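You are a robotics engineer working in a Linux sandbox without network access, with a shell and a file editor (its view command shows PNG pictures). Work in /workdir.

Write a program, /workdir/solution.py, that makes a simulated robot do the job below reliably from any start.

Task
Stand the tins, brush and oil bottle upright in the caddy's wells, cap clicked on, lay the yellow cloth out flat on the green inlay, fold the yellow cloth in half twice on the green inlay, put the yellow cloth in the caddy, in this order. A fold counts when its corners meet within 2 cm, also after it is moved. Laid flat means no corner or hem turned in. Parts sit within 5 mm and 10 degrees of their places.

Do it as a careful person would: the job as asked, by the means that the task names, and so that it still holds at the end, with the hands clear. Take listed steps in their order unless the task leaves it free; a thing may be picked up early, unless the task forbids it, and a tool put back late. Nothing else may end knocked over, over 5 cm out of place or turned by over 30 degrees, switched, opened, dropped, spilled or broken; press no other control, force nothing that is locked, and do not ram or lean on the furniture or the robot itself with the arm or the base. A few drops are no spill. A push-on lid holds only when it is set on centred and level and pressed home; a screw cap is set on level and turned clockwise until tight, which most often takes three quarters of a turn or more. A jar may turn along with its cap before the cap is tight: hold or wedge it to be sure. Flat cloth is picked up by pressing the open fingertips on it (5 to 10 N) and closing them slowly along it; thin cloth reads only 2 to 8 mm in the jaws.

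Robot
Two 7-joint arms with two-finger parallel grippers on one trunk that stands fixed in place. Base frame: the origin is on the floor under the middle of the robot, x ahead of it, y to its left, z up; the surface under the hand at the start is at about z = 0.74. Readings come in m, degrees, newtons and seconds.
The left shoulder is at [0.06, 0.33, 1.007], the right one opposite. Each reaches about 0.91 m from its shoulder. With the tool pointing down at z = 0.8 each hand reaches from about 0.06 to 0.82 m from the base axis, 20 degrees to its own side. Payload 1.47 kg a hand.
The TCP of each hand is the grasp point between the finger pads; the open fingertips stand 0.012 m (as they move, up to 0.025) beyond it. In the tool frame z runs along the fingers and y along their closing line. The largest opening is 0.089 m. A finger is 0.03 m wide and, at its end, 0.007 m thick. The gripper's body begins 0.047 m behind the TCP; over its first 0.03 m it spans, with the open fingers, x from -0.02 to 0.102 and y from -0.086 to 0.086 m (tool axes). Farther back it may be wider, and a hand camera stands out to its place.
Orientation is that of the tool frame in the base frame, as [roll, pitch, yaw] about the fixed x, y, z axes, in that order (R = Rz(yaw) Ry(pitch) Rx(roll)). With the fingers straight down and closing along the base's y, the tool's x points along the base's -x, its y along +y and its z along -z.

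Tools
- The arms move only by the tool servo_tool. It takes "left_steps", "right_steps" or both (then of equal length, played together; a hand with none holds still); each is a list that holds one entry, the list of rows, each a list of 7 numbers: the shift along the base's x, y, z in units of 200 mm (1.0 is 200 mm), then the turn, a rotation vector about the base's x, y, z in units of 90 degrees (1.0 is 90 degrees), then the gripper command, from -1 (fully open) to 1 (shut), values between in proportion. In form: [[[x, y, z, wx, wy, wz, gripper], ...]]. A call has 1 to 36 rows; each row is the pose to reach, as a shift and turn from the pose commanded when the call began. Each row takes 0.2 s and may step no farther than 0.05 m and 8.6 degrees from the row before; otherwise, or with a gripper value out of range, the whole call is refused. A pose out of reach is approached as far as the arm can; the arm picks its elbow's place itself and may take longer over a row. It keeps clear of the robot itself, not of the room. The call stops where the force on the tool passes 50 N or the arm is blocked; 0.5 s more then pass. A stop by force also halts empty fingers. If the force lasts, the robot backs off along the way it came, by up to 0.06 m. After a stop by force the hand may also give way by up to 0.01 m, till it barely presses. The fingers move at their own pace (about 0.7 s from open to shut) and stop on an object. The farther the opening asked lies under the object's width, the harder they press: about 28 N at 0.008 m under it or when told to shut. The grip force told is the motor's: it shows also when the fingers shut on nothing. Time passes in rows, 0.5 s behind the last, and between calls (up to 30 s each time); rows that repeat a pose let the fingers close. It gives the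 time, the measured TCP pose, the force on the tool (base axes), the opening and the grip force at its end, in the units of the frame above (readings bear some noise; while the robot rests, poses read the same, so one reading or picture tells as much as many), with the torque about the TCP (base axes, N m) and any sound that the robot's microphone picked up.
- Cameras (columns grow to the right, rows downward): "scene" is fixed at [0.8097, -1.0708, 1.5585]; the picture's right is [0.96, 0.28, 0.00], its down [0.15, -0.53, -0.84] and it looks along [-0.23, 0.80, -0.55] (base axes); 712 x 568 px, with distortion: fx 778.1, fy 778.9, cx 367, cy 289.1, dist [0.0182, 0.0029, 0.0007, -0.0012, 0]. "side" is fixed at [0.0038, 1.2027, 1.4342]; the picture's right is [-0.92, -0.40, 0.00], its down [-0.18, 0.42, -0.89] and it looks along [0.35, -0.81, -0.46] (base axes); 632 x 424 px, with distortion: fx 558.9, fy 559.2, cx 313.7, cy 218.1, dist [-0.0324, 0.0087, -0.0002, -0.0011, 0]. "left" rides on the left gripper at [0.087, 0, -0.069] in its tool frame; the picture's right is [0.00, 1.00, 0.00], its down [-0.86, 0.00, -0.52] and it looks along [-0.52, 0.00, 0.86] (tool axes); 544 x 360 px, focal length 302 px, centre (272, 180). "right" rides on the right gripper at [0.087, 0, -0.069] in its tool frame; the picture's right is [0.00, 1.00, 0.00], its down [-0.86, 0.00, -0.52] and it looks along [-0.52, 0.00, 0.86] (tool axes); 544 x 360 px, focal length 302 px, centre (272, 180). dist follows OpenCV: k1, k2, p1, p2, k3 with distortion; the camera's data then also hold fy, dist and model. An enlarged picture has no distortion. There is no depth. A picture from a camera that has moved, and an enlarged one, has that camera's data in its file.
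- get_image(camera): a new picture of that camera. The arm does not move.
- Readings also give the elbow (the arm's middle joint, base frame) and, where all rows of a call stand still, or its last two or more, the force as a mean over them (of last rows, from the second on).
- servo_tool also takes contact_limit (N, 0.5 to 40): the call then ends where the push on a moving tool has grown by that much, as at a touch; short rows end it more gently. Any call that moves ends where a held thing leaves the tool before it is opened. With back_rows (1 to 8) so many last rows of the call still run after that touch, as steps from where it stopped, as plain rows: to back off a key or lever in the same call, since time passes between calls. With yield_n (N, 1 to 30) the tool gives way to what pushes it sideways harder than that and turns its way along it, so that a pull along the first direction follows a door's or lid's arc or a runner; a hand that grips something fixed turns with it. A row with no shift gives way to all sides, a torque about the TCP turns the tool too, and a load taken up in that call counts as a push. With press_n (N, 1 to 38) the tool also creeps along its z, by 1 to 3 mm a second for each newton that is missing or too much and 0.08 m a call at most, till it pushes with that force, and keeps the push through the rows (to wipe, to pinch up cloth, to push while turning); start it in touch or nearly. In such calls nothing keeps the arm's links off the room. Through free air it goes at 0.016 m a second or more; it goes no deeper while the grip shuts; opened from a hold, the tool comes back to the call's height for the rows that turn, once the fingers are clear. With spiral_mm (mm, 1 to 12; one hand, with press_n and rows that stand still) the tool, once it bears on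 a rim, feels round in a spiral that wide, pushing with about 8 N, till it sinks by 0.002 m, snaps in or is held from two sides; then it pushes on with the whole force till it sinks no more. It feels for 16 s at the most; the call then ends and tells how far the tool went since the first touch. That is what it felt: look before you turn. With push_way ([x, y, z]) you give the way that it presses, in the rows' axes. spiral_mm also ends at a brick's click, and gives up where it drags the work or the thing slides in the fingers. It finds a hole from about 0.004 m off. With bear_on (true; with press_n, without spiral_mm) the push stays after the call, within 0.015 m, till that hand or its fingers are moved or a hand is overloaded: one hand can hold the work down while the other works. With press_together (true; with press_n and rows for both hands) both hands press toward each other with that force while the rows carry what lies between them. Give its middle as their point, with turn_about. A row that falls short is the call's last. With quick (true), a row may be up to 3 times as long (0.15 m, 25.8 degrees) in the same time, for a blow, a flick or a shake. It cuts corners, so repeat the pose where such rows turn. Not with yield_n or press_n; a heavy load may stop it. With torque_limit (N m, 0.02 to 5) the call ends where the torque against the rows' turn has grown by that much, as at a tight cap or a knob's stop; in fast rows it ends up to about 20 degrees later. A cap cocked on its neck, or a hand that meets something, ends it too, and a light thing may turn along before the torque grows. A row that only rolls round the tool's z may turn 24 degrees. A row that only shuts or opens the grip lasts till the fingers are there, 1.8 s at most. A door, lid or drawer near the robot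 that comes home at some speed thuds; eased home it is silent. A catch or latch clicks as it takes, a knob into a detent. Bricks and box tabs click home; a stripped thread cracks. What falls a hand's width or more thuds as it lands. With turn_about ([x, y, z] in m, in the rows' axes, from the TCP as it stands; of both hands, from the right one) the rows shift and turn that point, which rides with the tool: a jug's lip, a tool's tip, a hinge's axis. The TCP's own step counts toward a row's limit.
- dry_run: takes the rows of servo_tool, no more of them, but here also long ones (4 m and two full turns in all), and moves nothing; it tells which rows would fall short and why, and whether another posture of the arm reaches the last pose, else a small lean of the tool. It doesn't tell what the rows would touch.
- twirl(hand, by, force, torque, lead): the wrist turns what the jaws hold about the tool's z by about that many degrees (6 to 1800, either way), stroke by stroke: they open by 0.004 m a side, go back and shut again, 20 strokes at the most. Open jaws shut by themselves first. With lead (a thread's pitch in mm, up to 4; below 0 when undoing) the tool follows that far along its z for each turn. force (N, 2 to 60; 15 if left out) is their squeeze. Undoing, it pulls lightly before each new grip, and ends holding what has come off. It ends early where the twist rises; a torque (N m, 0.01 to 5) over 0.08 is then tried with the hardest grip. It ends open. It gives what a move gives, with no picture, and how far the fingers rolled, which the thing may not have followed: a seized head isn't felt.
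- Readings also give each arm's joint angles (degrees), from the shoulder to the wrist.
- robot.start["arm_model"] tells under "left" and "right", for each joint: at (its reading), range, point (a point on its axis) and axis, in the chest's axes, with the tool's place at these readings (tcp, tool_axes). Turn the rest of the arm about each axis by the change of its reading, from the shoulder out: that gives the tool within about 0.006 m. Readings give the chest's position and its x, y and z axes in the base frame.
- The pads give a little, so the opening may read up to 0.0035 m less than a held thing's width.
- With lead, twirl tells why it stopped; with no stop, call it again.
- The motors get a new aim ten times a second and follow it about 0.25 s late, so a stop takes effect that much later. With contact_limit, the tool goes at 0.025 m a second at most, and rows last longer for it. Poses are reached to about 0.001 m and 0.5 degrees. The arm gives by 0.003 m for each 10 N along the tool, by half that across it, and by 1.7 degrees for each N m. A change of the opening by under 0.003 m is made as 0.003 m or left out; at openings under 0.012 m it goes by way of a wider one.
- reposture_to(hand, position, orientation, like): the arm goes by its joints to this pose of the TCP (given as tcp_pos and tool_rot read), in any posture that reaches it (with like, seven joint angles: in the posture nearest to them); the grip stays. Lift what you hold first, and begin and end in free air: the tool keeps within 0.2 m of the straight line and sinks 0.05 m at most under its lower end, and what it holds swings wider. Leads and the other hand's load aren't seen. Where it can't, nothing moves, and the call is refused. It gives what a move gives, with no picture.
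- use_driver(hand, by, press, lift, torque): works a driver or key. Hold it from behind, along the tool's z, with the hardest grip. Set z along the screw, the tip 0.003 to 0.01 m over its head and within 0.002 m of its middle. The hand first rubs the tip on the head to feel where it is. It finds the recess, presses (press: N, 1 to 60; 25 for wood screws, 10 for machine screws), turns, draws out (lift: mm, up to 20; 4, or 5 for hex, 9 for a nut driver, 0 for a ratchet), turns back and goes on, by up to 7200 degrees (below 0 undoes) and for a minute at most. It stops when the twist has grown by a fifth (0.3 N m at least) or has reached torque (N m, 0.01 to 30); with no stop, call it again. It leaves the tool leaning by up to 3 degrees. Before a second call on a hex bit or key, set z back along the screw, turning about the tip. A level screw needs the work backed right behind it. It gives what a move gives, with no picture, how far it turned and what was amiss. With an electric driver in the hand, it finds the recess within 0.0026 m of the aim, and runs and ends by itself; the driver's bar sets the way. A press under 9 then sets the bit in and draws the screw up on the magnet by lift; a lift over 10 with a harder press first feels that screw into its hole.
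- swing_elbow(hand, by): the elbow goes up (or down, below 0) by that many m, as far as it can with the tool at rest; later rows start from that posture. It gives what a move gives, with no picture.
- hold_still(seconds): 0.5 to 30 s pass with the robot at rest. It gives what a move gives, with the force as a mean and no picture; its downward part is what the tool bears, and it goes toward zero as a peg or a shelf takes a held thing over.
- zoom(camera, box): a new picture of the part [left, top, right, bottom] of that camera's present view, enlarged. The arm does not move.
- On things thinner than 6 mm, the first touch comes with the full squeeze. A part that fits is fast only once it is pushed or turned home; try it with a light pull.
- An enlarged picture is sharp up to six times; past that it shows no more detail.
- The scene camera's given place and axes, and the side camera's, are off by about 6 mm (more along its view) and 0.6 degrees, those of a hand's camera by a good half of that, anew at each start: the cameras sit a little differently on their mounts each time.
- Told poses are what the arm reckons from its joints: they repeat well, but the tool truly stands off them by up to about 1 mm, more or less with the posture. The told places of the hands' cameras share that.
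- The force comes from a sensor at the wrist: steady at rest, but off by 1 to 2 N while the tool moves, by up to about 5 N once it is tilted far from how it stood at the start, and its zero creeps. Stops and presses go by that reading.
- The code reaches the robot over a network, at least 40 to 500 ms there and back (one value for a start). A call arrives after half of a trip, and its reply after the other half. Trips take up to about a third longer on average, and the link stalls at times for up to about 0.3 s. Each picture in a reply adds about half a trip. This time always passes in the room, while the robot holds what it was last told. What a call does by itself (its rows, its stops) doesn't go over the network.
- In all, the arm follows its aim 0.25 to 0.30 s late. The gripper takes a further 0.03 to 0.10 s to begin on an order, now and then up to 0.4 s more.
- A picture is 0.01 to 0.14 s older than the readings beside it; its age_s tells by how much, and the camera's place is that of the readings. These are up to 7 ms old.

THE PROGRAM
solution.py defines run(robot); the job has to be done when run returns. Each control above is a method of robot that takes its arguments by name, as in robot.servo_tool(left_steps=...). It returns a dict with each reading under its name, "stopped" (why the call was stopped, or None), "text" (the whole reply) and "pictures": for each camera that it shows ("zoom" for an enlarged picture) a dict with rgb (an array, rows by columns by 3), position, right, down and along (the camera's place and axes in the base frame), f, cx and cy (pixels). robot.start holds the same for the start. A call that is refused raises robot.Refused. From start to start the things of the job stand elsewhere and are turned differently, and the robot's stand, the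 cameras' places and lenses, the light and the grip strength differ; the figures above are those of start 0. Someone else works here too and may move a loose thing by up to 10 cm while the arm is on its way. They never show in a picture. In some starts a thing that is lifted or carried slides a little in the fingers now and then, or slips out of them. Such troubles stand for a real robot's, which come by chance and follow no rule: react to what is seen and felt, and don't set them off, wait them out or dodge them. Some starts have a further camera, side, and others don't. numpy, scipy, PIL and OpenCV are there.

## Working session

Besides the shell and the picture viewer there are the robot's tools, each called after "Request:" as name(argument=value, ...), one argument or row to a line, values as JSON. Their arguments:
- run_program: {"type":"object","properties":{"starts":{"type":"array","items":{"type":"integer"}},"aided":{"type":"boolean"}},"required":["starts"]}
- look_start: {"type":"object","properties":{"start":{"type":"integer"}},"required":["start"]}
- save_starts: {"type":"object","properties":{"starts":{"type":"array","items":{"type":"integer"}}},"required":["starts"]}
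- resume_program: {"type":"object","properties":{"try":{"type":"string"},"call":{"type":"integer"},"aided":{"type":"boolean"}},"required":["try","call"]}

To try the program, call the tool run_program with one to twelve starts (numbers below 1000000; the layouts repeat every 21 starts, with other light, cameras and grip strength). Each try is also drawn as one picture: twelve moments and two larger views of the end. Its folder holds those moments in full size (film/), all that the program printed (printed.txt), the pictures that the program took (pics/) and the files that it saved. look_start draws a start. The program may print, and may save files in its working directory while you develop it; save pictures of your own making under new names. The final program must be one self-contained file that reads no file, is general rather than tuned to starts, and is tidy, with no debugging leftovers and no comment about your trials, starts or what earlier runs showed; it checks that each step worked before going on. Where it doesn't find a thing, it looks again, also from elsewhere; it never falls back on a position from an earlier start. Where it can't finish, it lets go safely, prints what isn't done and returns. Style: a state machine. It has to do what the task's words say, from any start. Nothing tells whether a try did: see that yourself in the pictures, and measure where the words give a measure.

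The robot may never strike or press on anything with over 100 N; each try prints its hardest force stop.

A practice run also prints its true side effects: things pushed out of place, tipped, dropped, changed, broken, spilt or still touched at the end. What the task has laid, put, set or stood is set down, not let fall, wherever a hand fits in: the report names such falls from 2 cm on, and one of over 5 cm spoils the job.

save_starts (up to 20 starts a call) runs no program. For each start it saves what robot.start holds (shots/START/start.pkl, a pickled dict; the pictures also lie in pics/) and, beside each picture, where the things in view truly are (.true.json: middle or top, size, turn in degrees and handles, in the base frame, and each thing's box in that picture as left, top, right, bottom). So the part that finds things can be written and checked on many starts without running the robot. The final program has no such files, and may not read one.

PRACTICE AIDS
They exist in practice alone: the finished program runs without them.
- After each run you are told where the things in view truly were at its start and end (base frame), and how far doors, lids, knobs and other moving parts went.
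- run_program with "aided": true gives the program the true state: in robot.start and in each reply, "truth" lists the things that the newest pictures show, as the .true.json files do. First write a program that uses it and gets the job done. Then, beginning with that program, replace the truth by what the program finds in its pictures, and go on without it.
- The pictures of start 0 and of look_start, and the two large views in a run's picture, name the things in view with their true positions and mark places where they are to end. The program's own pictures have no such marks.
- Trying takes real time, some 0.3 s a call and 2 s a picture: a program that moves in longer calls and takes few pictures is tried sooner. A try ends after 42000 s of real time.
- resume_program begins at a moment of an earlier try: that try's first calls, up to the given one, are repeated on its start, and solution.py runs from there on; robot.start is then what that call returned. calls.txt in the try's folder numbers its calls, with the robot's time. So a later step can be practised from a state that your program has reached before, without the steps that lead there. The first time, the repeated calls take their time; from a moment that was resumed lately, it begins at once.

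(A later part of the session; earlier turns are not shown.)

```bash
cd /workdir; ls; ls src dev | head -100; wc -l src/*; cat dev/final.sh; cat dev/mk.sh; uptime; nproc
```

```text
dev
pics
runs
shots
solution.py
src
start0
dev:
a.png
b.png
base0.py
cal.py
cal2.py
cal3.py
cb.py
cb2.py
cb3.py
cb4.py
cb5.py
cb6.py
cloth1.py
corr10.pkl
corr14.pkl
corr17.pkl
corr2.pkl
corr6.pkl
crn.py
cz.py
deadend.py
debug.py
e1.py
e10.py
e2.py
e3.py
e4.py
e5.py
e6.py
e7.py
e8.py
e9.py
ed.py
env.py
f2.py
f2tab.py
final.sh
final_110.py
final_38000.py
fitcaddy.py
flow.py
fs.py
full.py
gp.py
hz.py
job.sh
jobs.txt
kv.py
l1.py
l2.py
l3.py
l4.py
l5.py
l6.py
l7.py
l8.py
lab0.py
lab1.py
lab18.py
lab19.py
lab2.py
lab20.py
lab21.py
lab22.py
lab23.py
ld.py
lf.py
lg.py
lh.py
li.py
lowv.py
lq.py
ls.py
m1.py
m10.py
m11.py
m12.py
m13.py
m14.py
m15.py
m16.py
m17.py
m2.py
m20.py
m21.py
m22.py
m23.py
m24.py
m25.py
m26.py
m27.py
m28.py
m29.py
m3.py
m30.py
m31.py
m32.py
m33.py
m4.py
   351 src/10_motion.py
   210 src/20_camera.py
    84 src/30_edges.py
   157 src/40_shapes.py
   166 src/50_room.py
   123 src/55_scout.py
   126 src/60_grips.py
   284 src/65_stower.py
   244 src/70_cloth.py
   304 src/75_pincher.py
   350 src/80_folder.py
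   248 src/90_job.py
  2647 total
#!/bin/bash
cd /workdir; cat src/*.py | grep -v '#DBG' > /tmp/final.py; python3 -c "import ast;ast.parse(open('/tmp/final.py').read())"
#!/bin/bash
cd /workdir; cat src/*.py dev/debug.py "$@" > solution.py; python3 -c "import ast;ast.parse(open('solution.py').read())"
 12:53:57 up  2:44,  0 users,  load average: 0.10, 0.61, 0.66
2
```

```bash
cd /workdir; cat src/90_job.py
```

```text
# ----------------------------------------------------------------------------
# The job, as a state machine: each state does one step, checks it and names the next state
# ----------------------------------------------------------------------------

class Job:
    SETBACKS, CLOTH_SETBACKS, TAKES, ROUNDS = 14, 60, 16, 150
    PATIENCE = 38000
    SLANTS = ((0, -15, -30), (-15, -30, 0), (15, 0, -30))
    BITES = (0.026, 0.02)

    def __init__(self, robot):
        self.arms, self.room = Arms(robot), Room()
        self.scout = Scout(self.arms, Eyes(self.arms), self.room)
        self.stower, self.folder = Stower(self.scout), Folder(self.scout)
        self.setbacks, self.takes, self.tries = (collections.Counter() for _ in range(3))
        self.part = self.held = self.sheet = None
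        self.clicked = self.was_flat = self.done = False
        self.folds = self.rounds = 0
        self.unflat = []
        self.began = time.monotonic()

    def run(self):
        state = self.get_ready
        while state:
            log('=====', state.__name__, self.part and self.part.name, _N[0])  #DBG
            self.tries[state] += 1
            try:
                state = state()
            except (Trouble, ValueError) as trouble:
                state = self.recover(state, trouble)

    def recover(self, state, trouble):
        """Empties the hands and takes the job up again by looking, unless this step has failed too often."""
        print(f"Setback: {trouble}")
        log('TROUBLE', trouble)  #DBG
        self.setbacks.update((self.part, state))
        try:
            for hand in HANDS:
                self.arms.unlock(hand)
            if self.stower.holds():
                self.stower.put_back()
            elif self.stower.route:
                self.stower.let_go()
            elif self.folder.inlay:
                self.folder.bring_back()
            self.arms.part()
        except Trouble as more:
            print(f"Setback: {more}")
        if self.setbacks[self.part] > (self.SETBACKS if self.part else self.CLOTH_SETBACKS):
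            return self.finish
        if self.room.caddy is None:
            return self.get_ready
        if self.part:
            return self.search_part
        return self.look_at_cloth if self.folder.inlay else self.find_inlay

    def get_ready(self):
        self.scout.travel({"left": Scout.PARKED["left"], "right": viewing((0.5, -0.27, self.room.table), 0.48, 90)})
        self.scout.measure_caddy()
        return self.next_part

    # The tins, the brush, the bottle and its cap

    def next_part(self):
        self.part = next((shape for shape in PARTS if shape not in self.room.stowed), None)
        if self.part is None:
            return self.find_inlay
        return self.locate_part if self.part in self.room.places else self.search_part

    def search_part(self):
        self.stower.survey(self.part)
        return self.locate_part

    def locate_part(self):
        guess = self.room.places[self.part][0]
        if not self.stower.locate(self.part, self.SLANTS[self.setbacks[self.part] % 3]):
            self.room.misses[self.part].append(guess)
            raise Trouble(f"the {self.part.name} or a thing near it is not where it was seen")
        (centre, axis), goal = self.room.places[self.part], self.room.goal(self.part)
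        return self.check_part if norm(centre - goal[0]) < 0.004 and axis[2] > 0.98 else self.take_part

    def take_part(self):
        self.takes[self.part] += 1
        if self.takes[self.part] > self.TAKES:
            return self.finish
        if not self.stower.plan(self.part):
            return self.free_part
        self.held = self.stower.pick(self.part)
        return self.carry_part

    def free_part(self):
        self.stower.nudge(self.part)
        return self.search_part

    def carry_part(self):
        self.stower.carry(self.part)
        self.held = self.stower.regard_held(self.part, self.held)
        return self.put_part

    def put_part(self):
        goal = self.stower.route.goal
        self.stower.put(self.part, self.held, goal)
        return self.locate_part if self.room.caddy.over_tray(goal[0]) else self.check_part

    def check_part(self):
        if not self.stower.is_home(self.part):
            self.scout.measure_caddy()
            if not self.stower.is_home(self.part, (-25, 20)):
                raise Trouble(f"the {self.part.name} does not stand in its place")
        if self.part is CAP and not self.clicked:
            return self.click_cap
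        self.room.stowed.append(self.part)
        return self.next_part

    def click_cap(self):
        self.clicked = self.stower.press_cap()
        if not self.clicked:
            raise Trouble("the cap was not heard to click")
        return self.check_part

    # The cloth

    def find_inlay(self):
        self.scout.park("right")
        self.scout.calibrate_left()
        self.folder.find_inlay()
        return self.look_at_cloth

    def look_at_cloth(self):
        """Checks the last step on the cloth, and goes back as far as is needed if it did not work."""
        sheet = self.sheet = self.folder.look()
        while self.folds and sheet.misfit(self.folds) > MISFIT[self.folds]:
            self.folds -= 1
        if self.folds == 2 and self.room.caddy.over_tray(at(sheet.middle, 0)):
            return self.check_cloth
        if self.rounds > self.ROUNDS or time.monotonic() - self.began > self.PATIENCE:
            return self.finish
        if self.folds == 2 and self.tries[self.stow_cloth] < 2:
            return self.stow_cloth if self.tries[self.check_corners] else self.check_corners
        if self.folds == 1 and self.tries[self.fold_cloth_again] < 3:
            return self.fold_cloth_again
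        self.folds = 0
        return self.judge_cloth

    def judge_cloth(self):
        """What the unfolded cloth needs to lie flat and square on the inlay."""
        sheet, overhang = self.sheet, self.folder.inlay.overhang(self.sheet.border)
        laid_out = sheet.area > 0.96 * LONG * SHORT and sheet.length() > sheet.width()
        if not self.tries[self.settle_cloth] and (overhang[0] > 0.018 or laid_out and overhang.max() > 0.002):
            return self.settle_cloth
        self.was_flat &= sheet.area > 0.85 * LONG * SHORT
        if laid_out and overhang.max() < 0.008:
            creased = self.folder.creased
            if sheet.flat:
                self.was_flat, self.unflat = True, []
            prepared = creased["far"] or self.setbacks[self.crease_cloth] > 5
            if prepared and self.was_flat and sheet.foldable and self.tries[self.fold_cloth] < 4:
                return self.square_cloth if abs(sheet.skew) > 0.003 and self.tries[self.square_cloth] < 2 else self.fold_cloth
            if not creased["near"] and max(sheet.shortfalls()[2:4]) < 0.008 and self.tries[self.crease_cloth] < 2:
                return self.crease_cloth
        return self.spread_cloth

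    def spread_cloth(self):
        """Lays the cloth out anew: by two corners, by a hem that keeps standing up,
        or by one corner where it lies doubled or gets no more open."""
        self.rounds += 1
        self.tries.clear()
        self.unflat.append(self.sheet)
        areas = [sheet.area / (LONG * SHORT) for sheet in self.unflat]
        stuck = len(areas) > 3 and np.ptp(areas[-3:]) < 0.04 and areas[-1] < 0.92
        if stuck or self.sheet.doubled or len(areas) > 10:
            self.unflat = []
            self.folder.shake_out(self.sheet)
        elif sum(sheet.hemmed for sheet in self.unflat[-4:]) == 4 and areas[-1] > areas[-2]:
            self.unflat = []
            self.folder.unhem(self.sheet)
        else:
            self.folder.spread(self.sheet)
        return self.look_at_cloth

    def settle_cloth(self):
        self.folder.settle(self.sheet)
        return self.look_at_cloth

    def crease_cloth(self):
        self.folder.crease(self.sheet)
        return self.look_at_cloth

    def square_cloth(self):
        self.folder.square(self.sheet)
        return self.look_at_cloth

    def pinch_force(self, state):
        """A light press, under which the layers stay together; a firmer one each time that it has not held."""
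        self.rounds += self.tries[state] > 1
        return min(3 + 1.5 * self.tries[state], 10)

    def fold_cloth(self):
        self.folds = 1
        self.folder.fold_first(self.sheet, self.pinch_force(self.fold_cloth) + 1)
        return self.look_at_cloth

    def fold_cloth_again(self):
        """Folds it with the flatter corners on top, unless corners stand up too far to meet."""
        right, left = (self.folder.gape(self.sheet, 0, aside) for aside in (0, 1))
        if max(right, left) > GAPE:
            self.folds = 0
            return self.spread_cloth
        self.folds = 2
        self.folder.fold_second(self.sheet, 1 if left < right else -1, self.pinch_force(self.fold_cloth_again))
        return self.look_at_cloth

    def check_corners(self):
        if self.folder.gape(self.sheet, 0, int(self.folder.top < 0)) < GAPE:
            return self.check_caddy
        self.folds = 0
        return self.spread_cloth

    def check_caddy(self):
        self.scout.park("left")
        if not self.scout.caddy_stands(self.folder.view_tray()):
            self.scout.measure_caddy()
        return self.look_at_cloth

    def stow_cloth(self):
        self.scout.park("left")
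        taken = self.folder.stow(self.sheet, self.BITES[self.tries[self.stow_cloth] % 2], 4 + self.pinch_force(self.stow_cloth) / 4)
        return self.check_cloth if taken else self.look_at_cloth

    def check_cloth(self):
        self.done = self.folder.lies_in_tray()
        self.folds = 0
        return self.finish if self.done else self.look_at_cloth

    def finish(self):
        """Clears the hands and tells what is left undone."""
        with contextlib.suppress(Trouble):
            self.scout.park(*HANDS)
        undone = [f"the {shape.name} is not in its place" for shape in PARTS if shape not in self.room.stowed]
        undone += ["the cloth is not folded and in the caddy"] * (not self.done)
        print("Not done: " + "; ".join(undone) + "." if undone else "The job is done.")


def run(robot):
    truth0(robot)  #DBG
    Job(robot).run()
```

```bash
cd /workdir; cat src/80_folder.py
```

```text
# ----------------------------------------------------------------------------
# Spreading, squaring and folding the cloth, and putting it away
# ----------------------------------------------------------------------------

class Folder(Pincher):
    OFFS = (0, 15, -15, 30, -30, 45, -45, 60, -60, 75, -75)
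    HIGH = 0.44
    STRIP = 0.007
    RETAKES = ((-0.003, 0.0, 0.044, 0), (0.003, 0.006, 0.044, 0), (0.0, -0.002, 0.048, 2), (0.0, 0.006, 0.038, 3.5))
    ASLANT = ((0.09, -0.09, 0.47), (0.07, -0.1, 0.4), (0.17, -0.02, 0.19), (0.28, 0.07, 0.05), (0.32, 0.1, 0.02))

    def __init__(self, scout):
        super().__init__(scout)
        self.missed = []
        self.crosswise = False
        self.creased = {"near": False, "far": False}
        self.top = 1

    # Spreading

    @staticmethod
    def corner_pinch(corner, toward):
        """A pinch in a corner that closes square to its side that leads toward another corner."""
        inward = unit(corner.sides.sum(0))
        along, other = sorted(corner.sides, key=lambda side: -side @ unit(toward - corner.tip))
        if corner.sharp > 0.4 and abs(along @ other) < 0.35:
            return Pinch(corner.tip + 0.016 * along + 0.0105 * other, azimuth(across(along)), 0.043)
        return Pinch(corner.tip + 0.022 * inward, azimuth(inward), 0.046)

    def corner_pairs(self, sheet, wanted):
        """Corners for the left and the right hand, best those near the wanted points,
        else the cloth's own that end a whole short side: [(score, a, b)]."""
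        options = []
        corners = [c for c in sheet.corners if c.tip[0] > self.inlay.near - 0.02]
        for a, b in itertools.permutations(corners, 2):
            span, line = norm(a.tip - b.tip), unit(a.tip - b.tip)
            if span > 0.12 and abs(wrap(90 - azimuth(line))) < 115:
                between = b.tip + np.linspace(0.15, 0.85, 8)[:, None] * span * line
                edge = ramp(np.mean([sheet.off_outline(p) for p in between]), 0.018, 0.008) * max(a.sharp, b.sharp)
                ahead = ramp(-(sheet.middle - a.tip) @ across(line), 0.0, 0.05) * ramp(line[1], 0.3, 0.8)
                whole = max(4 * ramp(abs(span - SHORT + 0.002), 0.02, 0.01), 2.5 * ramp(abs(span - LONG), 0.02, 0.01),
                            1.5 * ramp(abs(span - 0.285), 0.07, 0.035))
                score = (1.5 * (a.sharp + b.sharp) + 5 * min(span, 0.3) + edge * (1.5 + 1.2 * ahead + whole)
                         - 2 * (span > LONG + 0.025) - 4 * (self.crosswise and span > 0.35)
                         - sum(0.8 for p in self.missed for c in (a, b) if norm(p - c.tip) < 0.04)
                         + sum(6 for p in wanted for c in (a, b) if norm(p - c.tip) < 0.04))
                options.append((score, a, b))
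        return sorted(options, key=lambda o: -o[0])

    def take_corners(self, sheet, xy, wanted):
        """Pinches the cloth at the best two corners that can be reached and lifted; None if it isn't held."""
        pairs, options = self.corner_pairs(sheet, wanted), []
        for score, a, b in pairs[:30]:
            if len(options) < 8:
                pinches = {"left": self.corner_pinch(a, b.tip), "right": self.corner_pinch(b, a.tip)}
                options += [(score - 0.4 * cost, hold, a, b) for cost, hold in self.holds_for(pinches, xy, self.HIGH, self.OFFS)]
        for score, hold, a, b in sorted(options, key=lambda o: -o[0]):
            if self.approach(hold.poses, hold.lifting(xy, self.HIGH)):
                log('   choose', round(score, 2), round(pairs[0][0], 2), round(hold.line), [(c.tip.round(3).tolist(), round(c.sharp, 2)) for c in (a, b)])  #DBG
                self.missed += [a.tip, b.tip]
                if self.pinch(hold.poses, 6):
                    return hold
                self.missed = self.missed[:-2] + [c.tip for h, c in zip(HANDS, (a, b)) if not self.holds(h)]
                self.set_down()
                return None
        self.fetch(sheet)
        return None

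    def fetch(self, sheet):
        """Draws the cloth toward the near middle of the lane with one hand, so that other corners come in reach."""
        inlay = self.inlay
        goal = np.array([inlay.near + 0.15, inlay.middle(SHORT)])
        inner = sheet.border[::25] + 0.03 * np.array([unit(sheet.middle - p) for p in sheet.border[::25]])
        spots = [p for p in inner if p[0] > inlay.near + 0.01 and all(norm(p - other) > 0.04 for other in self.missed)]
        by = goal - sheet.middle if norm(goal - sheet.middle) > 0.05 else np.array([0.1, 0.0])
        for spot, hand in itertools.product(sorted(spots, key=lambda p: -p @ by)[:12], HANDS):
            for _, q in self.stances(hand, Pinch(spot, azimuth(by), 0.05), 0, self.OFFS)[:1]:
                end = np.maximum(spot + by, (inlay.near + 0.04, inlay.right + 0.04))
                there = {hand: by_tip(hand, at(end, self.room.table + 0.06), q[3], q[4:6])}
                self.scout.park(*HANDS)
                if self.approach({hand: q}, [there]):
                    self.missed.append(spot)
                    if self.pinch({hand: q}, 8, lift=0.05):
                        self.carry([there], step=0.03)
                    return self.set_down([hand])
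        raise Trouble("no part of the cloth can be reached")

    def drape(self, hold, y, low, end):
        """Lowers the hanging cloth before the table's edge and draws it along the line y onto the inlay,
        as far as x = end or until nothing trails."""
        near = self.inlay.near
        limit = near + 0.2
        while limit < near + LONG + 0.03 and self.wrists_clear(hold.at((limit + 0.005, y), 0.003)):
            limit += 0.005
        before, last = near - 0.06, min(near + LONG - 0.012, limit - 0.03)
        end = min(end, last)
        log('   DRAPE', round(end - near, 3), round(limit - near, 3))  #DBG
        self.carry([hold.at((before, y), self.HIGH)] + [hold.at((before, y), low)] * 3)
        self.carry([hold.at((before + share * (end - before), y), height)
                    for share, height in ((0.35, 0.6 * low), (0.75, 0.045), (0.95, 0.025))], step=0.03)
        while end < last and self.trails():
            end = min(end + 0.06, last)
            self.carry([hold.at((end - 0.015, y), 0.025)], step=0.02)
        self.carry([self.lowered(hold.at((end, y), 0.0), 0.004)], step=0.02)
        logcloth2(self, 'laid')  #DBG
        self.let_go(HANDS, self.room.table + 0.003, (min(0.04, limit - end), 0))
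        self.missed = []

    def spread(self, sheet, wanted=()):
        """Lifts the cloth by two corners, pulls it taut and lays it out."""
        arms, inlay = self.arms, self.inlay
        aloft = np.array([inlay.near + 0.06, inlay.middle(SHORT)])
        hold = self.take_corners(sheet, aloft, wanted)
        if hold is None:
            return
        creased, self.creased = self.creased, dict.fromkeys(self.creased, False)
        turned_over = (sheet.middle - hold.middle) @ heading(hold.line - 90) > 0.05
        self.carry(hold.lifting(aloft, self.HIGH))
        arms.move({h: [moved(arms.pose(h), (0, SIDE[h] * max(0.02, 0.48 - hold.span) / 2, 0))] for h in HANDS},
                  step=0.02, contact_limit=3)
        hold = Hold({h: arms.pose(h) for h in HANDS}, self.room.table)
        log('   TAUT', round(hold.span, 4), arms.force('left'), arms.force('right'))  #DBG
        by_its_end = sheet.nearly_open and abs(hold.span - 0.265) < 0.035
        low, length = (0.3, LONG) if by_its_end else (0.16, 0.23)
        ends = ("far", "near") if turned_over else ("near", "far")
        self.creased = {end: by_its_end and creased[was] for end, was in zip(("near", "far"), ends)}
        y = inlay.middle(min(hold.span, LONG - 0.03) + 0.025)
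        self.crosswise, hold.span = hold.span > 0.34, min(hold.span - 0.005, 0.33)
        hold.straighten((inlay.near + 0.1, y), 0.1)
        self.carry([hold.at((aloft[0], y), self.HIGH)])
        self.drape(hold, y, low, inlay.near + length)

    def unhem(self, sheet):
        """Spreads the cloth by the long side whose hem stands up; pinched and pulled taut, that is bent back."""
        aside = max((0, 1), key=lambda side: self.gape(sheet, 0.3, side))
        self.spread(sheet, [sheet.point(0, aside), sheet.point(1, aside)])

    def peel(self, hand, q):
        """Pinches lightly, anew if need be, until the jaws have the top layer alone; failing that, more layers."""
        for opening, force, thickest in ((0.03, 4, 0.003), (0.027, 4, 0.003), (0.034, 3, 0.003), (0.04, 7, 0.02)):
            if self.pinch({hand: moved(q, opening=opening)}, force, lift=0.012) and self.arms.width(hand) < thickest:
                return True
            self.arms.shift(hand, opening=0.03)
        return False

    def shake_out(self, sheet):
        """Lifts the cloth by the top layer at one corner, so that its folds fall open, and lays it out aslant.
        As only one hand has it, it stays over the table."""
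        inlay, table = self.inlay, self.room.table
        y = inlay.middle(SHORT)
        self.scout.park(*HANDS)
        self.crosswise = False
        self.creased = dict.fromkeys(self.creased, False)
        for corner in sorted(sheet.corners, key=lambda c: norm(c.tip - (inlay.near, inlay.right))
                             + sum(norm(p - c.tip) < 0.04 for p in self.missed)):
            inward = unit(corner.sides.sum(0))
            pinch = Pinch(corner.tip + 0.038 * inward, azimuth(inward), 0.04)
            for hand in sorted(HANDS, key=lambda h: -SIDE[h] * y) * int(pinch.point[0] > inlay.near):
                tips = [at(pinch.point, table + 0.2)] + [(inlay.near + ahead, y + SIDE[hand] * aside, table + height)
                                                        for ahead, aside, height in self.ASLANT]
                for _, q in self.stances(hand, pinch, 0, self.OFFS)[:2]:
                    way = [{hand: by_tip(hand, np.array(tip), q[3])} for tip in tips]
                    if self.approach({hand: q}, way):
                        self.missed.append(corner.tip)
                        if self.peel(hand, q):
                            self.carry(way[:2])
                            self.carry(way[2:] + [self.lowered(way[-1], 0.004)], step=0.03)
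                            self.let_go([hand], table + 0.003, 0.025 * unit((1, SIDE[hand])))
                            self.missed = []
                        return
        self.fetch(sheet)

    # Shifting it with the fingertips

    def touch(self, spots, ways, force):
        """Presses the shut fingertips on the cloth at spots from which they can slide on by ways, both given by hand.
        Returns the reading that stands for the force, or None if they cannot get there."""
        ends = {}
        for h, spot in spots.items():
            out, level = outward(h, spot), self.floor(spot)
            ends[h] = resting(h, by_tip(h, at(spot + ways[h], level), out + wrap(azimuth(ways[h]) - out, 180)), level)
        poses = {h: moved(q, at(-ways[h], 0)) for h, q in ends.items()}
        return self.press(poses, force) if self.wrists_clear(ends) and self.approach(poses, [ends]) else None

    def slide(self, ways, reading):
        """Slides the pressing fingertips by ways and lifts them."""
        arms = self.arms
        arms.move({h: [moved(arms.pose(h), at(way, 0))] * 3 for h, way in ways.items()},
                  step=max(0.002, *(norm(way) / 10 for way in ways.values())), press_n=reading, push_way=DOWN)
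        arms.move({h: [moved(arms.pose(h), 0.04 * UP)] for h in ways})

    def draw(self, choices, ways, force):
        """Draws the cloth by ways with the fingertips, at the first choice of spots that they can get to."""
        for spots in choices:
            reading = self.touch(spots, ways, force)
            if reading:
                return self.slide(ways, reading)

    def settle(self, sheet):
        """Draws the cloth by its far end till all of it is on the inlay."""
        near, right, left = self.inlay.overhang(sheet.border)
        ends = {h: sheet.border[np.argmax(sheet.border @ (1, SIDE[h]))] for h in HANDS}
        by = np.array([0.07 if near > 0.018 else max(near + 0.008, 0.004), max(right + 0.006, 0) - max(left + 0.006, 0)])
        log('   SETTLE', by.round(4))  #DBG
        self.draw([{h: end + inset * unit(sheet.middle - end) for h, end in ends.items()} for inset in np.arange(0.035, 0.13, 0.015)],
                  {h: by for h in HANDS}, 6)

    def square(self, sheet):
        """Pulls the shorter diagonal of the flat cloth out, so that its corners stand square."""
        choices = [{h: sheet.point(far if SIDE[h] * sheet.skew < 0 else 0.08, 0.5 + 0.42 * SIDE[h]) for h in HANDS}
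                   for far in (0.92, 0.88, 0.84)]
        pull = unit(choices[0]["left"] - choices[0]["right"]) * (0.0055 + abs(sheet.skew) / 1.1)
        log('   SQUARE', round(sheet.skew * 1000, 1))  #DBG
        self.draw(choices, {h: SIDE[h] * pull / 2 for h in HANDS}, 7)

    # Folding

    @staticmethod
    def line_pinches(left, right, open_end=None):
        return {h: Pinch(point, azimuth(across(left - right)), 0.044, SIDE[h] * unit(right - left) if h == open_end else None)
                for h, point in zip(HANDS, (left, right))}

    def crease(self, sheet):
        """Creases the near half of the flat cloth along its middle, and draws it flat again. Once the cloth is
        turned over and folded, this half lies under the other, out of the fingers' reach, and bends where it was creased."""
        near_end, middle = sheet.point(0, 0.5), sheet.point(0.5, 0.5)
        line = unit(middle - near_end)
        points = (near_end + 0.018 * line, middle - 0.04 * line)
        options = [option for order in (1, -1) for option in self.holds_for(self.line_pinches(*points[::order]), np.mean(points, 0), 0.02)]
        for _, hold in sorted(options, key=lambda o: o[0]):
            if self.approach(hold.poses):
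                reading = self.nip(hold.poses, 5.5)
                self.creased["near"] = all(map(self.holds, HANDS))
                logcloth2(self, 'creased')  #DBG
                return self.unpinch(hold.poses, reading)
        raise Trouble("the line to be creased cannot be reached")

    def take_line(self, left, right, force, xy, height, open_end=None):
        """Pinches up the cloth at two points and lifts it to over xy, so that it hangs in halves from the line
        through them; None if it isn't held. Where it lies doubled, with an open end at one hand, both layers have
        to be squeezed: the pinch is made anew while the jaws have one alone, or a pleat props them apart."""
        aside, pinches = unit(across(left - right)), self.line_pinches(left, right, open_end)

        def single():
            return open_end and self.arms.width(open_end) < 0.00305

        for _, hold in self.holds_for(pinches, xy, height) + self.holds_for(self.line_pinches(left, right), xy, height):
            if self.approach(hold.poses, hold.lifting(xy, height)):
                log('   FOLD line', round(hold.line, 1), hold.middle.round(4), round(hold.span, 4))  #DBG
                poses, reading = hold.poses, self.nip(hold.poses, force)
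                for shift, deeper, opening, more in self.RETAKES:
                    if single() or open_end and self.arms.width(open_end) > 0.0075:
                        self.unpinch(poses, reading)
                        logcloth2(self, 'unpinched')  #DBG
                        poses = {h: moved(q, at(shift * aside + deeper * pinches[open_end].inward, 0), opening=opening)
                                 for h, q in hold.poses.items()}
                        reading = self.nip(poses, force + more)
                if single():
                    return self.unpinch(poses, reading)
                if not self.lift(HANDS, 0.015):
                    return self.set_down()
                logcloth2(self, 'pinched')  #DBG
                self.carry([hold.at(hold.middle, height, hold.line)] + hold.lifting(xy, height)[1:], step=0.025)
                return hold
        raise Trouble("the line to be folded along cannot be reached")

    def fold_first(self, sheet, force):
        """Folds the cloth across its length and draws it over the table's edge onto the inlay, the fold ahead.
        The lower half is left a trifle longer, so that a pinch at the open end takes both layers."""
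        near, y = self.inlay.near, self.inlay.middle(SHORT)
        left, right = (sheet.point(0, aside) + unit(sheet.point(1, aside) - sheet.point(0, aside))
                       * ((LONG + sheet.length(aside)) / 4 + 0.001 - self.STRIP / 2) for aside in (1, 0))
        inset = 0.018 * unit(left - right)
        hold = self.take_line(left - inset, right + inset, force, np.array([near - 0.06, y]), 0.214)
        if hold:
            self.carry([hold.at((near - 0.06, y), 0.124)] * 3, step=0.025)
            way = [hold.at((near + x, y), height) for x, height in ((0.037, 0.074), (0.164, 0.025), (0.214, 0.015))]
            self.carry(way + [self.lowered(way[-1], 0.008)], step=0.02)
            self.let_go(HANDS, self.room.table + 0.012, (0.02, 0))

    def fold_second(self, sheet, top, force):
        """Folds the cloth across its width in the same way, with its left (1) or right (-1) half on top.
        The fold is left round, to be taken by later."""
        near, y, self.top = self.inlay.near, self.inlay.right + 0.23, top
        far_end, near_end = sheet.point(1, 0.5), sheet.point(0, 0.5)
        line = unit(far_end - near_end)
        points = (far_end - 0.04 * line, near_end + 0.0115 * line)[::self.top]
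        hold = self.take_line(*points, force, np.array([near - 0.01, y]), 0.16, HANDS[self.top > 0])
        if hold:
            for height in (0.16, 0.05):
                self.carry([hold.at((near - 0.09, y), height, back=15)] * 2, step=0.025)
            way = [hold.at((near + x, y), height, back=15) for x, height in ((0.01, 0.036), (0.094, 0.025), (0.145, 0.02))]
            self.carry(way + [self.lowered(way[-1], 0.008)], step=0.02)
            logcloth2(self, 'laid')  #DBG
            self.let_go(HANDS, self.room.table + 0.01)

    # Putting it away

    def view_tray(self):
        view = self.scout.view_of("right", self.room.caddy.tray(), 0.36)
        if view is None:
            raise Trouble("the right hand cannot look into the tray")
        return view

    def towing(self, start, way):
        """The way from a point into the tray for a cloth that trails toward `way`: [(tip, turn of the cloth)]."""
        caddy = self.room.caddy
        gate, end, inward = caddy.point(0, 0.15)[:2], caddy.point(0, -0.03)[:2], heading(caddy.yaw - 90)
        a, b, c, d = start, start - 0.07 * way, gate - 0.65 * norm(gate - start) * inward, gate
        t = np.linspace(0, 1, 21)[1:, None]
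        path = np.vstack([(1 - t) ** 3 * a + 3 * t * (1 - t) ** 2 * b + 3 * t ** 2 * (1 - t) * c + t ** 3 * d,
                          np.linspace(gate, end, 13)[1:]])
        found, trail = [], way
        for last, point in zip([start, *path], path):
            trail = unit(last + 0.07 * trail - point)
            height = np.interp((end - point) @ inward, (0, 0.004, 0.028, 0.09, 0.18, 0.25), (0.016, 0.025, 0.06, 0.07, 0.06, 0.025))
            found.append((at(point, self.room.table + height), wrap(azimuth(trail) - azimuth(way))))
        return found

    def stow(self, sheet, bite, force):
        """Takes the folded cloth by the middle of its last fold and tows it over the caddy's side into the tray.
        Tells whether it was taken, with all layers and no pleat between the jaws."""
        spine, way = sheet.spine
        pinch = Pinch(spine + (bite - 0.01) / 2 * way, azimuth(way), bite + 0.01)
        path = self.towing(spine + bite * way, way)
        for _, q in self.stances("right", pinch, path[-1][1])[:6]:
            stations = [{"right": by_tip("right", tip, q[3] + turn, (1 - k / len(path)) * q[4:6])} for k, (tip, turn) in enumerate(path)]
            if self.approach({"right": q}, stations[2::3] + stations[-1:]):
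                self.scoop("right", q, way, force)
                if not 0.0033 < self.arms.width("right") < 0.007:
                    self.set_down(["right"])
                    return False
                logcloth2(self, 'laid')  #DBG
                self.carry(stations, step=0.02)
                logcloth2(self, 'laid')  #DBG
                self.let_go(["right"], self.room.caddy.tray()[2] + 0.01)
                return True
        raise Trouble("the folded cloth cannot be reached")

    def lies_in_tray(self):
        """Looks whether all of the cloth lies in the tray, with its corners still together."""
        caddy, view, far = self.room.caddy, self.view_tray(), int(self.top < 0)
        level = caddy.tray()[2] + 0.004
        sheet = Sheet.find([view], Plan(caddy.top[:2] - 0.25, caddy.top[:2] + 0.3, 0.001), level)
        logsheet(self, sheet, [view], 'tray'); sheet and log('   TRAYFIT', round(1000 * sheet.misfit(2, 0.01), 1))  #DBG
        return bool(sheet and sheet.whole and all(caddy.over_tray(at(p + 0.05 * (sheet.middle - p), 0)) for p in sheet.border[::10])
                    and sheet.misfit(2, 0.01) < MISFIT[2] and sheet.ledge(view, level, far) < 0.012
                    and self.gape(sheet, far, 1) < GAPE)
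```

```bash
cd /workdir; cat src/55_scout.py; cat src/50_room.py
```

```text
# ----------------------------------------------------------------------------
# Looking about with the hands' cameras
# ----------------------------------------------------------------------------

class Scout:
    PARKED = {"left": pose((0.36, 0.38, 1.08)), "right": pose((0.36, -0.38, 1.08))}
    LOOKOUTS = (((0.55, -0.27), 90), ((0.47, -0.2), 0), ((0.42, -0.33), -90),
                ((0.5, 0.0), 60), ((0.72, -0.3), 0), ((0.7, 0.0), 20))
    MOUNTING = (0.003, 0.003, 0.006, 0.006, 0.006, 0.006)

    def __init__(self, arms, eyes, room):
        self.arms, self.eyes, self.room = arms, eyes, room

    def way_to(self, goals, height=0.11, via=None):
        """The stations that take one or both hands to poses, over the top of everything on the table."""
        def raised(q):
            return moved(q, UP * max(0, self.room.table + height - lowest(q)))

        starts = {h: self.arms.pose(h) for h in goals}
        stations = [{h: raised(poses[h]) for h in goals} for poses in (starts, via, goals) if poses]
        stations[0] = {h: drawn_in(h, q) for h, q in stations[0].items()}
        way = stations[:1] * 2 if any(stations[0][h][2] > starts[h][2] + 0.005 for h in goals) else []
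        for a, b in zip(stations, stations[1:]):
            count = max(int(max(norm(b[h][:3] - a[h][:3]) / 0.13, norm(b[h][3:6] - a[h][3:6]) / 40)) + 1 for h in goals)
            way += [{h: drawn_in(h, raised(a[h] + (b[h] - a[h]) * k / count)) for h in goals} for k in range(1, count)]
            way += [b]
        if any(stations[-1][h][2] > goals[h][2] for h in goals):
            way += [stations[-1], goals]
        return way

    def travel(self, goals, height=0.11):
        self.arms.go(by_hand(self.way_to(goals, height)))
        for hand, q in goals.items():
            if q[6] == WIDE and lowest(q) > self.room.table + 0.25 and self.arms.is_wound_up(hand):
                self.arms.reposture(hand)

    def park(self, *hands):
        self.travel({h: self.PARKED[h] for h in hands})

    def view_of(self, hand, target, distance, slants=(0, -15, -30), faces=range(-135, 136, 15)):
        """Goes to the handiest pose that looks at the target and takes a picture; None if there is none."""
        now, options = self.arms.pose(hand), []
        for (rank, slant), face in itertools.product(enumerate(slants), faces):
            q = viewing(target, distance, wrap(face), slant)
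            q[2] += max(0, self.room.table + 0.105 - lowest(q))
            options.append((strain(hand, q) + rank + abs(q[3] - now[3]) / 400 + abs(q[3]) / 300, q))
        for _, q in sorted((o for o in options if o[0] < np.inf), key=lambda o: o[0])[:3]:
            try:
                self.travel({hand: q})
            except Trouble:
                continue
            return self.eyes.look(hand)
        return None

    def lookout(self, k):
        xy, face = self.LOOKOUTS[k]
        return self.view_of("right", at(xy, self.room.table), 0.48, (0,), (face, face / 2))

    def find_caddy(self):
        """Looks until the caddy shows by its colour, or else by its edges near where it was last measured;
        returns it with the picture."""
        room, views = self.room, []
        for view in filter(None, map(self.lookout, range(len(self.LOOKOUTS)))):
            caddy = Caddy.find(view, room.table, room.stowed)
            if caddy:
                return caddy, view
            views.append(view)
        for view in views if room.caddy else ():
            caddy, share, _ = room.caddy.fit([view], 0.012, room.stowed)
            if share > 0.45:
                return caddy, view
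        raise Trouble("the caddy was not found")

    def measure_caddy(self):
        """Measures the caddy's place from several sides; the first time, also the table's height
        and the right camera's mounting error."""
        room = self.room
        caddy, first = self.find_caddy()
        views = [self.view_of("right", caddy.point(0, -0.07), 0.27, slants, faces)
                 for slants, faces in (((31, 15), (130, 110)), ((0,), (0,)), ((31, 15), (-130, -110)))]
        views = [first] + [view for view in views if view]
        known = "right" in self.eyes.correction
        spread = None if known else (0.014, 0.014, 0.0025, 0.05) + self.MOUNTING
        caddy, share, correction = caddy.fit(views, 0.014, room.stowed, spread, 12)
        log('   caddy', caddy.top, caddy.yaw, share, correction)  #DBG
        if share < 0.5 or len(views) < 3:
            raise Trouble("the views of the caddy do not agree")
        room.set_caddy(caddy)
        if not known:
            room.table = caddy.top[2] - caddy.HEIGHT
            self.adjust("right", correction, views)

    def calibrate_left(self):
        """Learns the left camera's mounting error from views of the caddy."""
        caddy = self.room.caddy
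        faces = outward("left", caddy.top) + np.array([0, -15, 15])
        views = [self.view_of("left", caddy.point(0, 0.03), distance, (-20, -30, -40, -50), faces)
                 for distance in (0.45, 0.3)]
        views = [view for view in views if view]
        if views:
            _, share, correction = caddy.fit(views, 0.014, self.room.stowed, (0.0002,) * 4 + self.MOUNTING, 60)
            log('   left', len(views), share, correction)  #DBG
            if share > 0.3:
                return self.adjust("left", correction, views)
        raise Trouble("the left camera does not find the caddy where the right one did")

    def adjust(self, hand, correction, views):
        """Keeps a camera's mounting error, and the colour that it gives the table beside the caddy."""
        caddy = self.room.caddy
        beside = np.array([caddy.point(x, y, -caddy.HEIGHT) for x in (-0.21, -0.18, -0.155, 0.155, 0.18, 0.21)
                           for y in np.linspace(-0.12, 0.12, 13)])
        samples = [view.sample(view.rgb, beside[view.sees(beside)]) + 1.0 for view in views]
        hues = np.vstack(samples) / np.vstack(samples).mean(1, keepdims=True)
        self.eyes.grey[hand] = np.median(hues, axis=0) * np.median(samples[0].mean(1))
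        self.eyes.correction[hand] = correction

    def caddy_stands(self, view, least=0.45, slack=0.003):
        """Whether the picture shows the caddy where it was measured."""
        caddy, share, _ = self.room.caddy.fit([view], 0.004, self.room.stowed)
        log('   caddy check', np.round((caddy.top - self.room.caddy.top) * 1000, 1), round(caddy.yaw - self.room.caddy.yaw, 2), round(share, 2))  #DBG
        return share > least and norm(caddy.top - self.room.caddy.top) < slack


# ----------------------------------------------------------------------------
# The caddy, and where everything stands
# ----------------------------------------------------------------------------

class Caddy:
    """Its own axes start in the middle of its top: x runs along the wells, y from them across the tray."""

    HALF = np.array([0.125, 0.1325])
    HEIGHT, DEPTH, WALL = 0.026, 0.021, 0.005
    TRAY_EDGE, WELL_ROW = -0.0625, -0.0975
    WELLS = {POLISH: (-0.089, 0.0255), WAX: (-0.02, 0.021), BOTTLE: (0.042, 0.0169), BRUSH: (0.098, 0.0079)}

    def __init__(self, top, yaw):
        self.top, self.yaw = np.array(top, float), yaw
        self.frame = turning(np.radians(yaw) * UP)

    def point(self, x, y, z=0.0):
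        return self.top + self.frame @ [x, y, z]

    def local(self, points):
        return (points - self.top) @ self.frame

    def well(self, shape):
        """The middle of the floor of the shape's well."""
        return self.point(self.WELLS[shape][0], self.WELL_ROW, -self.DEPTH)

    def tray(self, x=0.0, y=0.0):
        return self.point(x, (self.TRAY_EDGE + self.HALF[1] - self.WALL) / 2 + y, -self.DEPTH)

    def over_tray(self, points):
        x, y, _ = np.moveaxis(self.local(points), -1, 0)
        return (np.abs(x) < self.HALF[0] - self.WALL) & (y > self.TRAY_EDGE) & (y < self.HALF[1] - self.WALL)

    def distance(self, points):
        (a, b), w, p = self.HALF, self.WALL, self.local(points)
        boxes = np.array([(-a, -b, 0, a, self.TRAY_EDGE), (-a, -b, 0, w - a, b), (a - w, -b, 0, a, b),
                          (-a, b - w, 0, a, b), (-a, -b, -self.DEPTH, a, b)])
        p = p[..., None, :]
        excess = np.concatenate([np.maximum(boxes[:, :2] - p[..., :2], p[..., :2] - boxes[:, 3:]),
                                 p[..., 2:] - boxes[:, 2:3]], -1)
        return beyond(excess).min(-1)

    def edges(self, filled=()):
        (a, b), w = self.HALF, self.WALL
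        found = [ring((x, self.WELL_ROW, 0), r, 36) for shape, (x, r) in self.WELLS.items() if shape not in filled]
        found += [line((s * a, 0.006 - b, 0), (s * a, b - 0.006, 0), 30) for s in (-1, 1)]
        found += [line((s * (a - w), self.TRAY_EDGE + 0.006, 0), (s * (a - w), b - w - 0.006, 0), 22) for s in (-1, 1)]
        found += [line((0.01 - a, y, 0), (a - 0.01, y, 0), 30) for y in (-b, self.TRAY_EDGE, b - w, b)]
        return np.vstack([f[0] for f in found]), np.vstack([f[1] for f in found])

    def fit(self, views, slide, filled=(), spread=None, retries=0):
        """The caddy that suits the pictures' edges, and how well. A spread for the caddy's shift and turn
        that goes on with one for the camera's shift and turn also gives the camera's mounting error.
        The arm may stray a little from its told pose, differently in each picture."""
        points, tangents = self.edges(filled)
        spread = spread or (slide, slide, 0.0002, 4 * slide)
        strays = (STRAY if len(views) > 1 else 1e-5,) * 3 * len(views)

        def carry(x, view, p):
            if len(spread) > 4:
                view.correct(x[4:10])
            stray = x[len(spread):].reshape(-1, 3)[views.index(view)]
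            return self.top + x[:3] + stray + p @ (turning(x[3] * UP) @ self.frame).T

        x, share = fit_edges(views, lambda *_: (points, tangents @ self.frame.T), carry, spread + strays, slide, retries)
        return Caddy(self.top + x[:3], self.yaw + np.degrees(x[3])), share, x[4:len(spread)]

    @classmethod
    def find(cls, view, table, filled=()):
        """The caddy, if the picture shows most of it."""
        plan = Plan((0.15, -0.85), (1.15, 0.45), 0.003)
        teal = view.sample(view.colours["teal"], plan.points(table + cls.HEIGHT)) > 0.5
        for piece in pieces(opened(closed(teal, 3), 2), 1000)[:2]:
            middle, size, angle = cv2.minAreaRect(outline(piece).astype(np.float32))
            if np.abs(np.sort(size) * plan.cell - 2 * cls.HALF).max() < 0.03:
                top = at(plan.place(middle), table + cls.HEIGHT)
                fits = [cls(top, wrap(angle + 90 * k)).fit([view], 0.012, filled, (0.012, 0.012, 0.005, 0.05), 4) for k in range(4)]
                caddy, share, _ = max(fits, key=lambda fit: fit[1])
                if share > 0.45:
                    return cls(at(caddy.top, top[2]), caddy.yaw)
        return None


class Room:
    """What is known of the table: its height, the caddy and the places of the parts."""

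    def __init__(self):
        self.table = 0.74
        self.caddy = None
        self.places = {}
        self.stowed = []
        self.misses = collections.defaultdict(list)
        self.bumps = []

    def goal(self, shape):
        if shape is CAP:
            return self.goal(BOTTLE)[0] + UP * (CAP_SEAT - BOTTLE.length / 2 + CAP.length / 2), UP
        return self.caddy.well(shape) + UP * shape.length / 2, UP

    def set_caddy(self, caddy):
        self.caddy = caddy
        self.places.update({shape: self.goal(shape) for shape in self.stowed})

    def clearance(self, centres, radii=0.0, without=None):
        """From spheres to the nearest thing, leaving out the part named."""
        distances = [centres[..., 2] - self.table, self.caddy.distance(centres)]
        distances += [shape.distance(place, centres) for shape, place in self.places.items() if shape is not without]
        return float((np.min(distances, axis=0) - radii).min())

    def resting(self, shape, xy, axis):
        """The centres that the shape has when it rests over the points xy."""
        centres = np.concatenate([xy, np.full((len(xy), 1), self.table)], 1)
        caddy = self.caddy
        inside = (np.abs(caddy.local(centres)[:, :2]) < caddy.HALF).all(1)
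        sunk = caddy.over_tray(centres)
        for owner, (_, radius) in caddy.WELLS.items():
            if standing(axis) and radius > shape.hold.width / 2:
                sunk |= np.linalg.norm(xy - caddy.well(owner)[:2], axis=1) < radius - shape.radius + 0.005
        centres[:, 2] += inside * caddy.HEIGHT - sunk * caddy.DEPTH + shape.half_height(axis)
        return centres

    def doubt(self, shape, points):
        """What speaks against the shape being at the points: close looks that have not found it there,
        and a place so far before the caddy that it may be off the table."""
        missed = sum(np.linalg.norm((points - miss)[..., :2], axis=-1) < 0.035 for miss in self.misses[shape])
        return 0.15 * missed + 0.25 * ramp(self.caddy.top[0] - points[..., 0], 0.28, 0.32)

    def bumped(self, q):
        """How much a pose is like those in which the fingers have met something unseen."""
        return sum(ramp(norm((q - bump)[:3]), 0.014, 0.002) * ramp(abs(wrap(q[3] - bump[3], 180)), 60, 10) for bump in self.bumps)

    def seeds(self, shape, views):
        """Patches of the shape's colours and of about its size: (view, pixel, height along the shape)."""
        points, _, areas, colours = shape.skin
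        keys = sorted(set(colours) & {"red", "cream", "yellow", "blue", "black"})
        for view, colour, least in itertools.product(views, keys, (0.4, 0.9)):
            _, _, stats, middles = cv2.connectedComponentsWithStats((view.colours[colour] > least).astype(np.uint8))
            band = colours == colour
            spots = view.on_level(middles, self.table + 0.02)
            size = stats[:, cv2.CC_STAT_AREA] * (np.linalg.norm(spots - view.position, axis=1) / view.focal[0]) ** 2
            ratio = np.abs(np.log(size / (0.12 * areas[band].sum()) + 1e-9))
            near = (np.abs(spots[:, :2] - [0.62, -0.1]) < [0.42, 0.6]).all(1)
            for k in [k for k in np.argsort(ratio + 8 * self.doubt(shape, spots)) if ratio[k] < 1.7 and near[k]][:5]:
                yield view, middles[k], np.average(points[band, 2], weights=areas[band])

    def search(self, shape, views):
        """Places where the shape may rest, by the pictures' colours: [(likeness, place)], best first."""
        grid = np.stack(np.meshgrid(*[np.linspace(-1, 1, 7)] * 2), -1).reshape(-1, 2)

        def best_near(xy, axis, span):
            centres = self.resting(shape, xy + span * grid, axis)
            seeing = [view for view in views if view.sees(centres).mean() > 0.7]
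            scores = sum((shape.likeness(view, centres, axis) for view in seeing), np.zeros(len(grid)))
            return scores.max() / (len(seeing) + 0.3 * (len(views) > 1) + 1e-9), (centres[np.argmax(scores)], axis)

        found, tried = [], collections.defaultdict(list)
        for (view, pixel, height), axis in itertools.product(self.seeds(shape, views), shape.resting_axes()):
            spot = view.on_level(pixel, self.table + shape.half_height(axis) + height * axis[2]) - height * axis
            if all(norm(spot - other) > 0.005 for other in tried[tuple(axis)]):
                tried[tuple(axis)].append(spot)
                found.append(best_near(spot[:2], axis, 0.01))
        found = [max((best_near(centre[:2], turning(np.radians(turn) * UP) @ axis, 0.003) for turn in (0, -5, 5)), key=lambda f: f[0])
                 for _, (centre, axis) in sorted(found, key=lambda f: -f[0])[:16]]
        return sorted(found, key=lambda f: -f[0])
```

```bash
cd /workdir; ls runs | tail -15; cat runs/128_116/printed.txt | cut -c1-220 | head -150
```

```text
126_start125
126_start126
127_start116
128_start116
128_start127
128_start128
128_start129
128_start130
128_start131
128_start132
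128_start133
128_start134
128_start135
128_start136
128_start137cat: runs/128_116/printed.txt: No such file or directory
```

```bash
cd /workdir; cat runs/128_start116/printed.txt | cut -c1-200 | head -170; ls runs/128_start116
```

```text
Setback: the brush has slipped out
Setback: no way was found to carry the oil bottle
Not done: the cloth is not folded and in the caddy.
calls.txt
film
film.png
k00_look.pkl
log.txt
pics
printed.txt
solution.py
```

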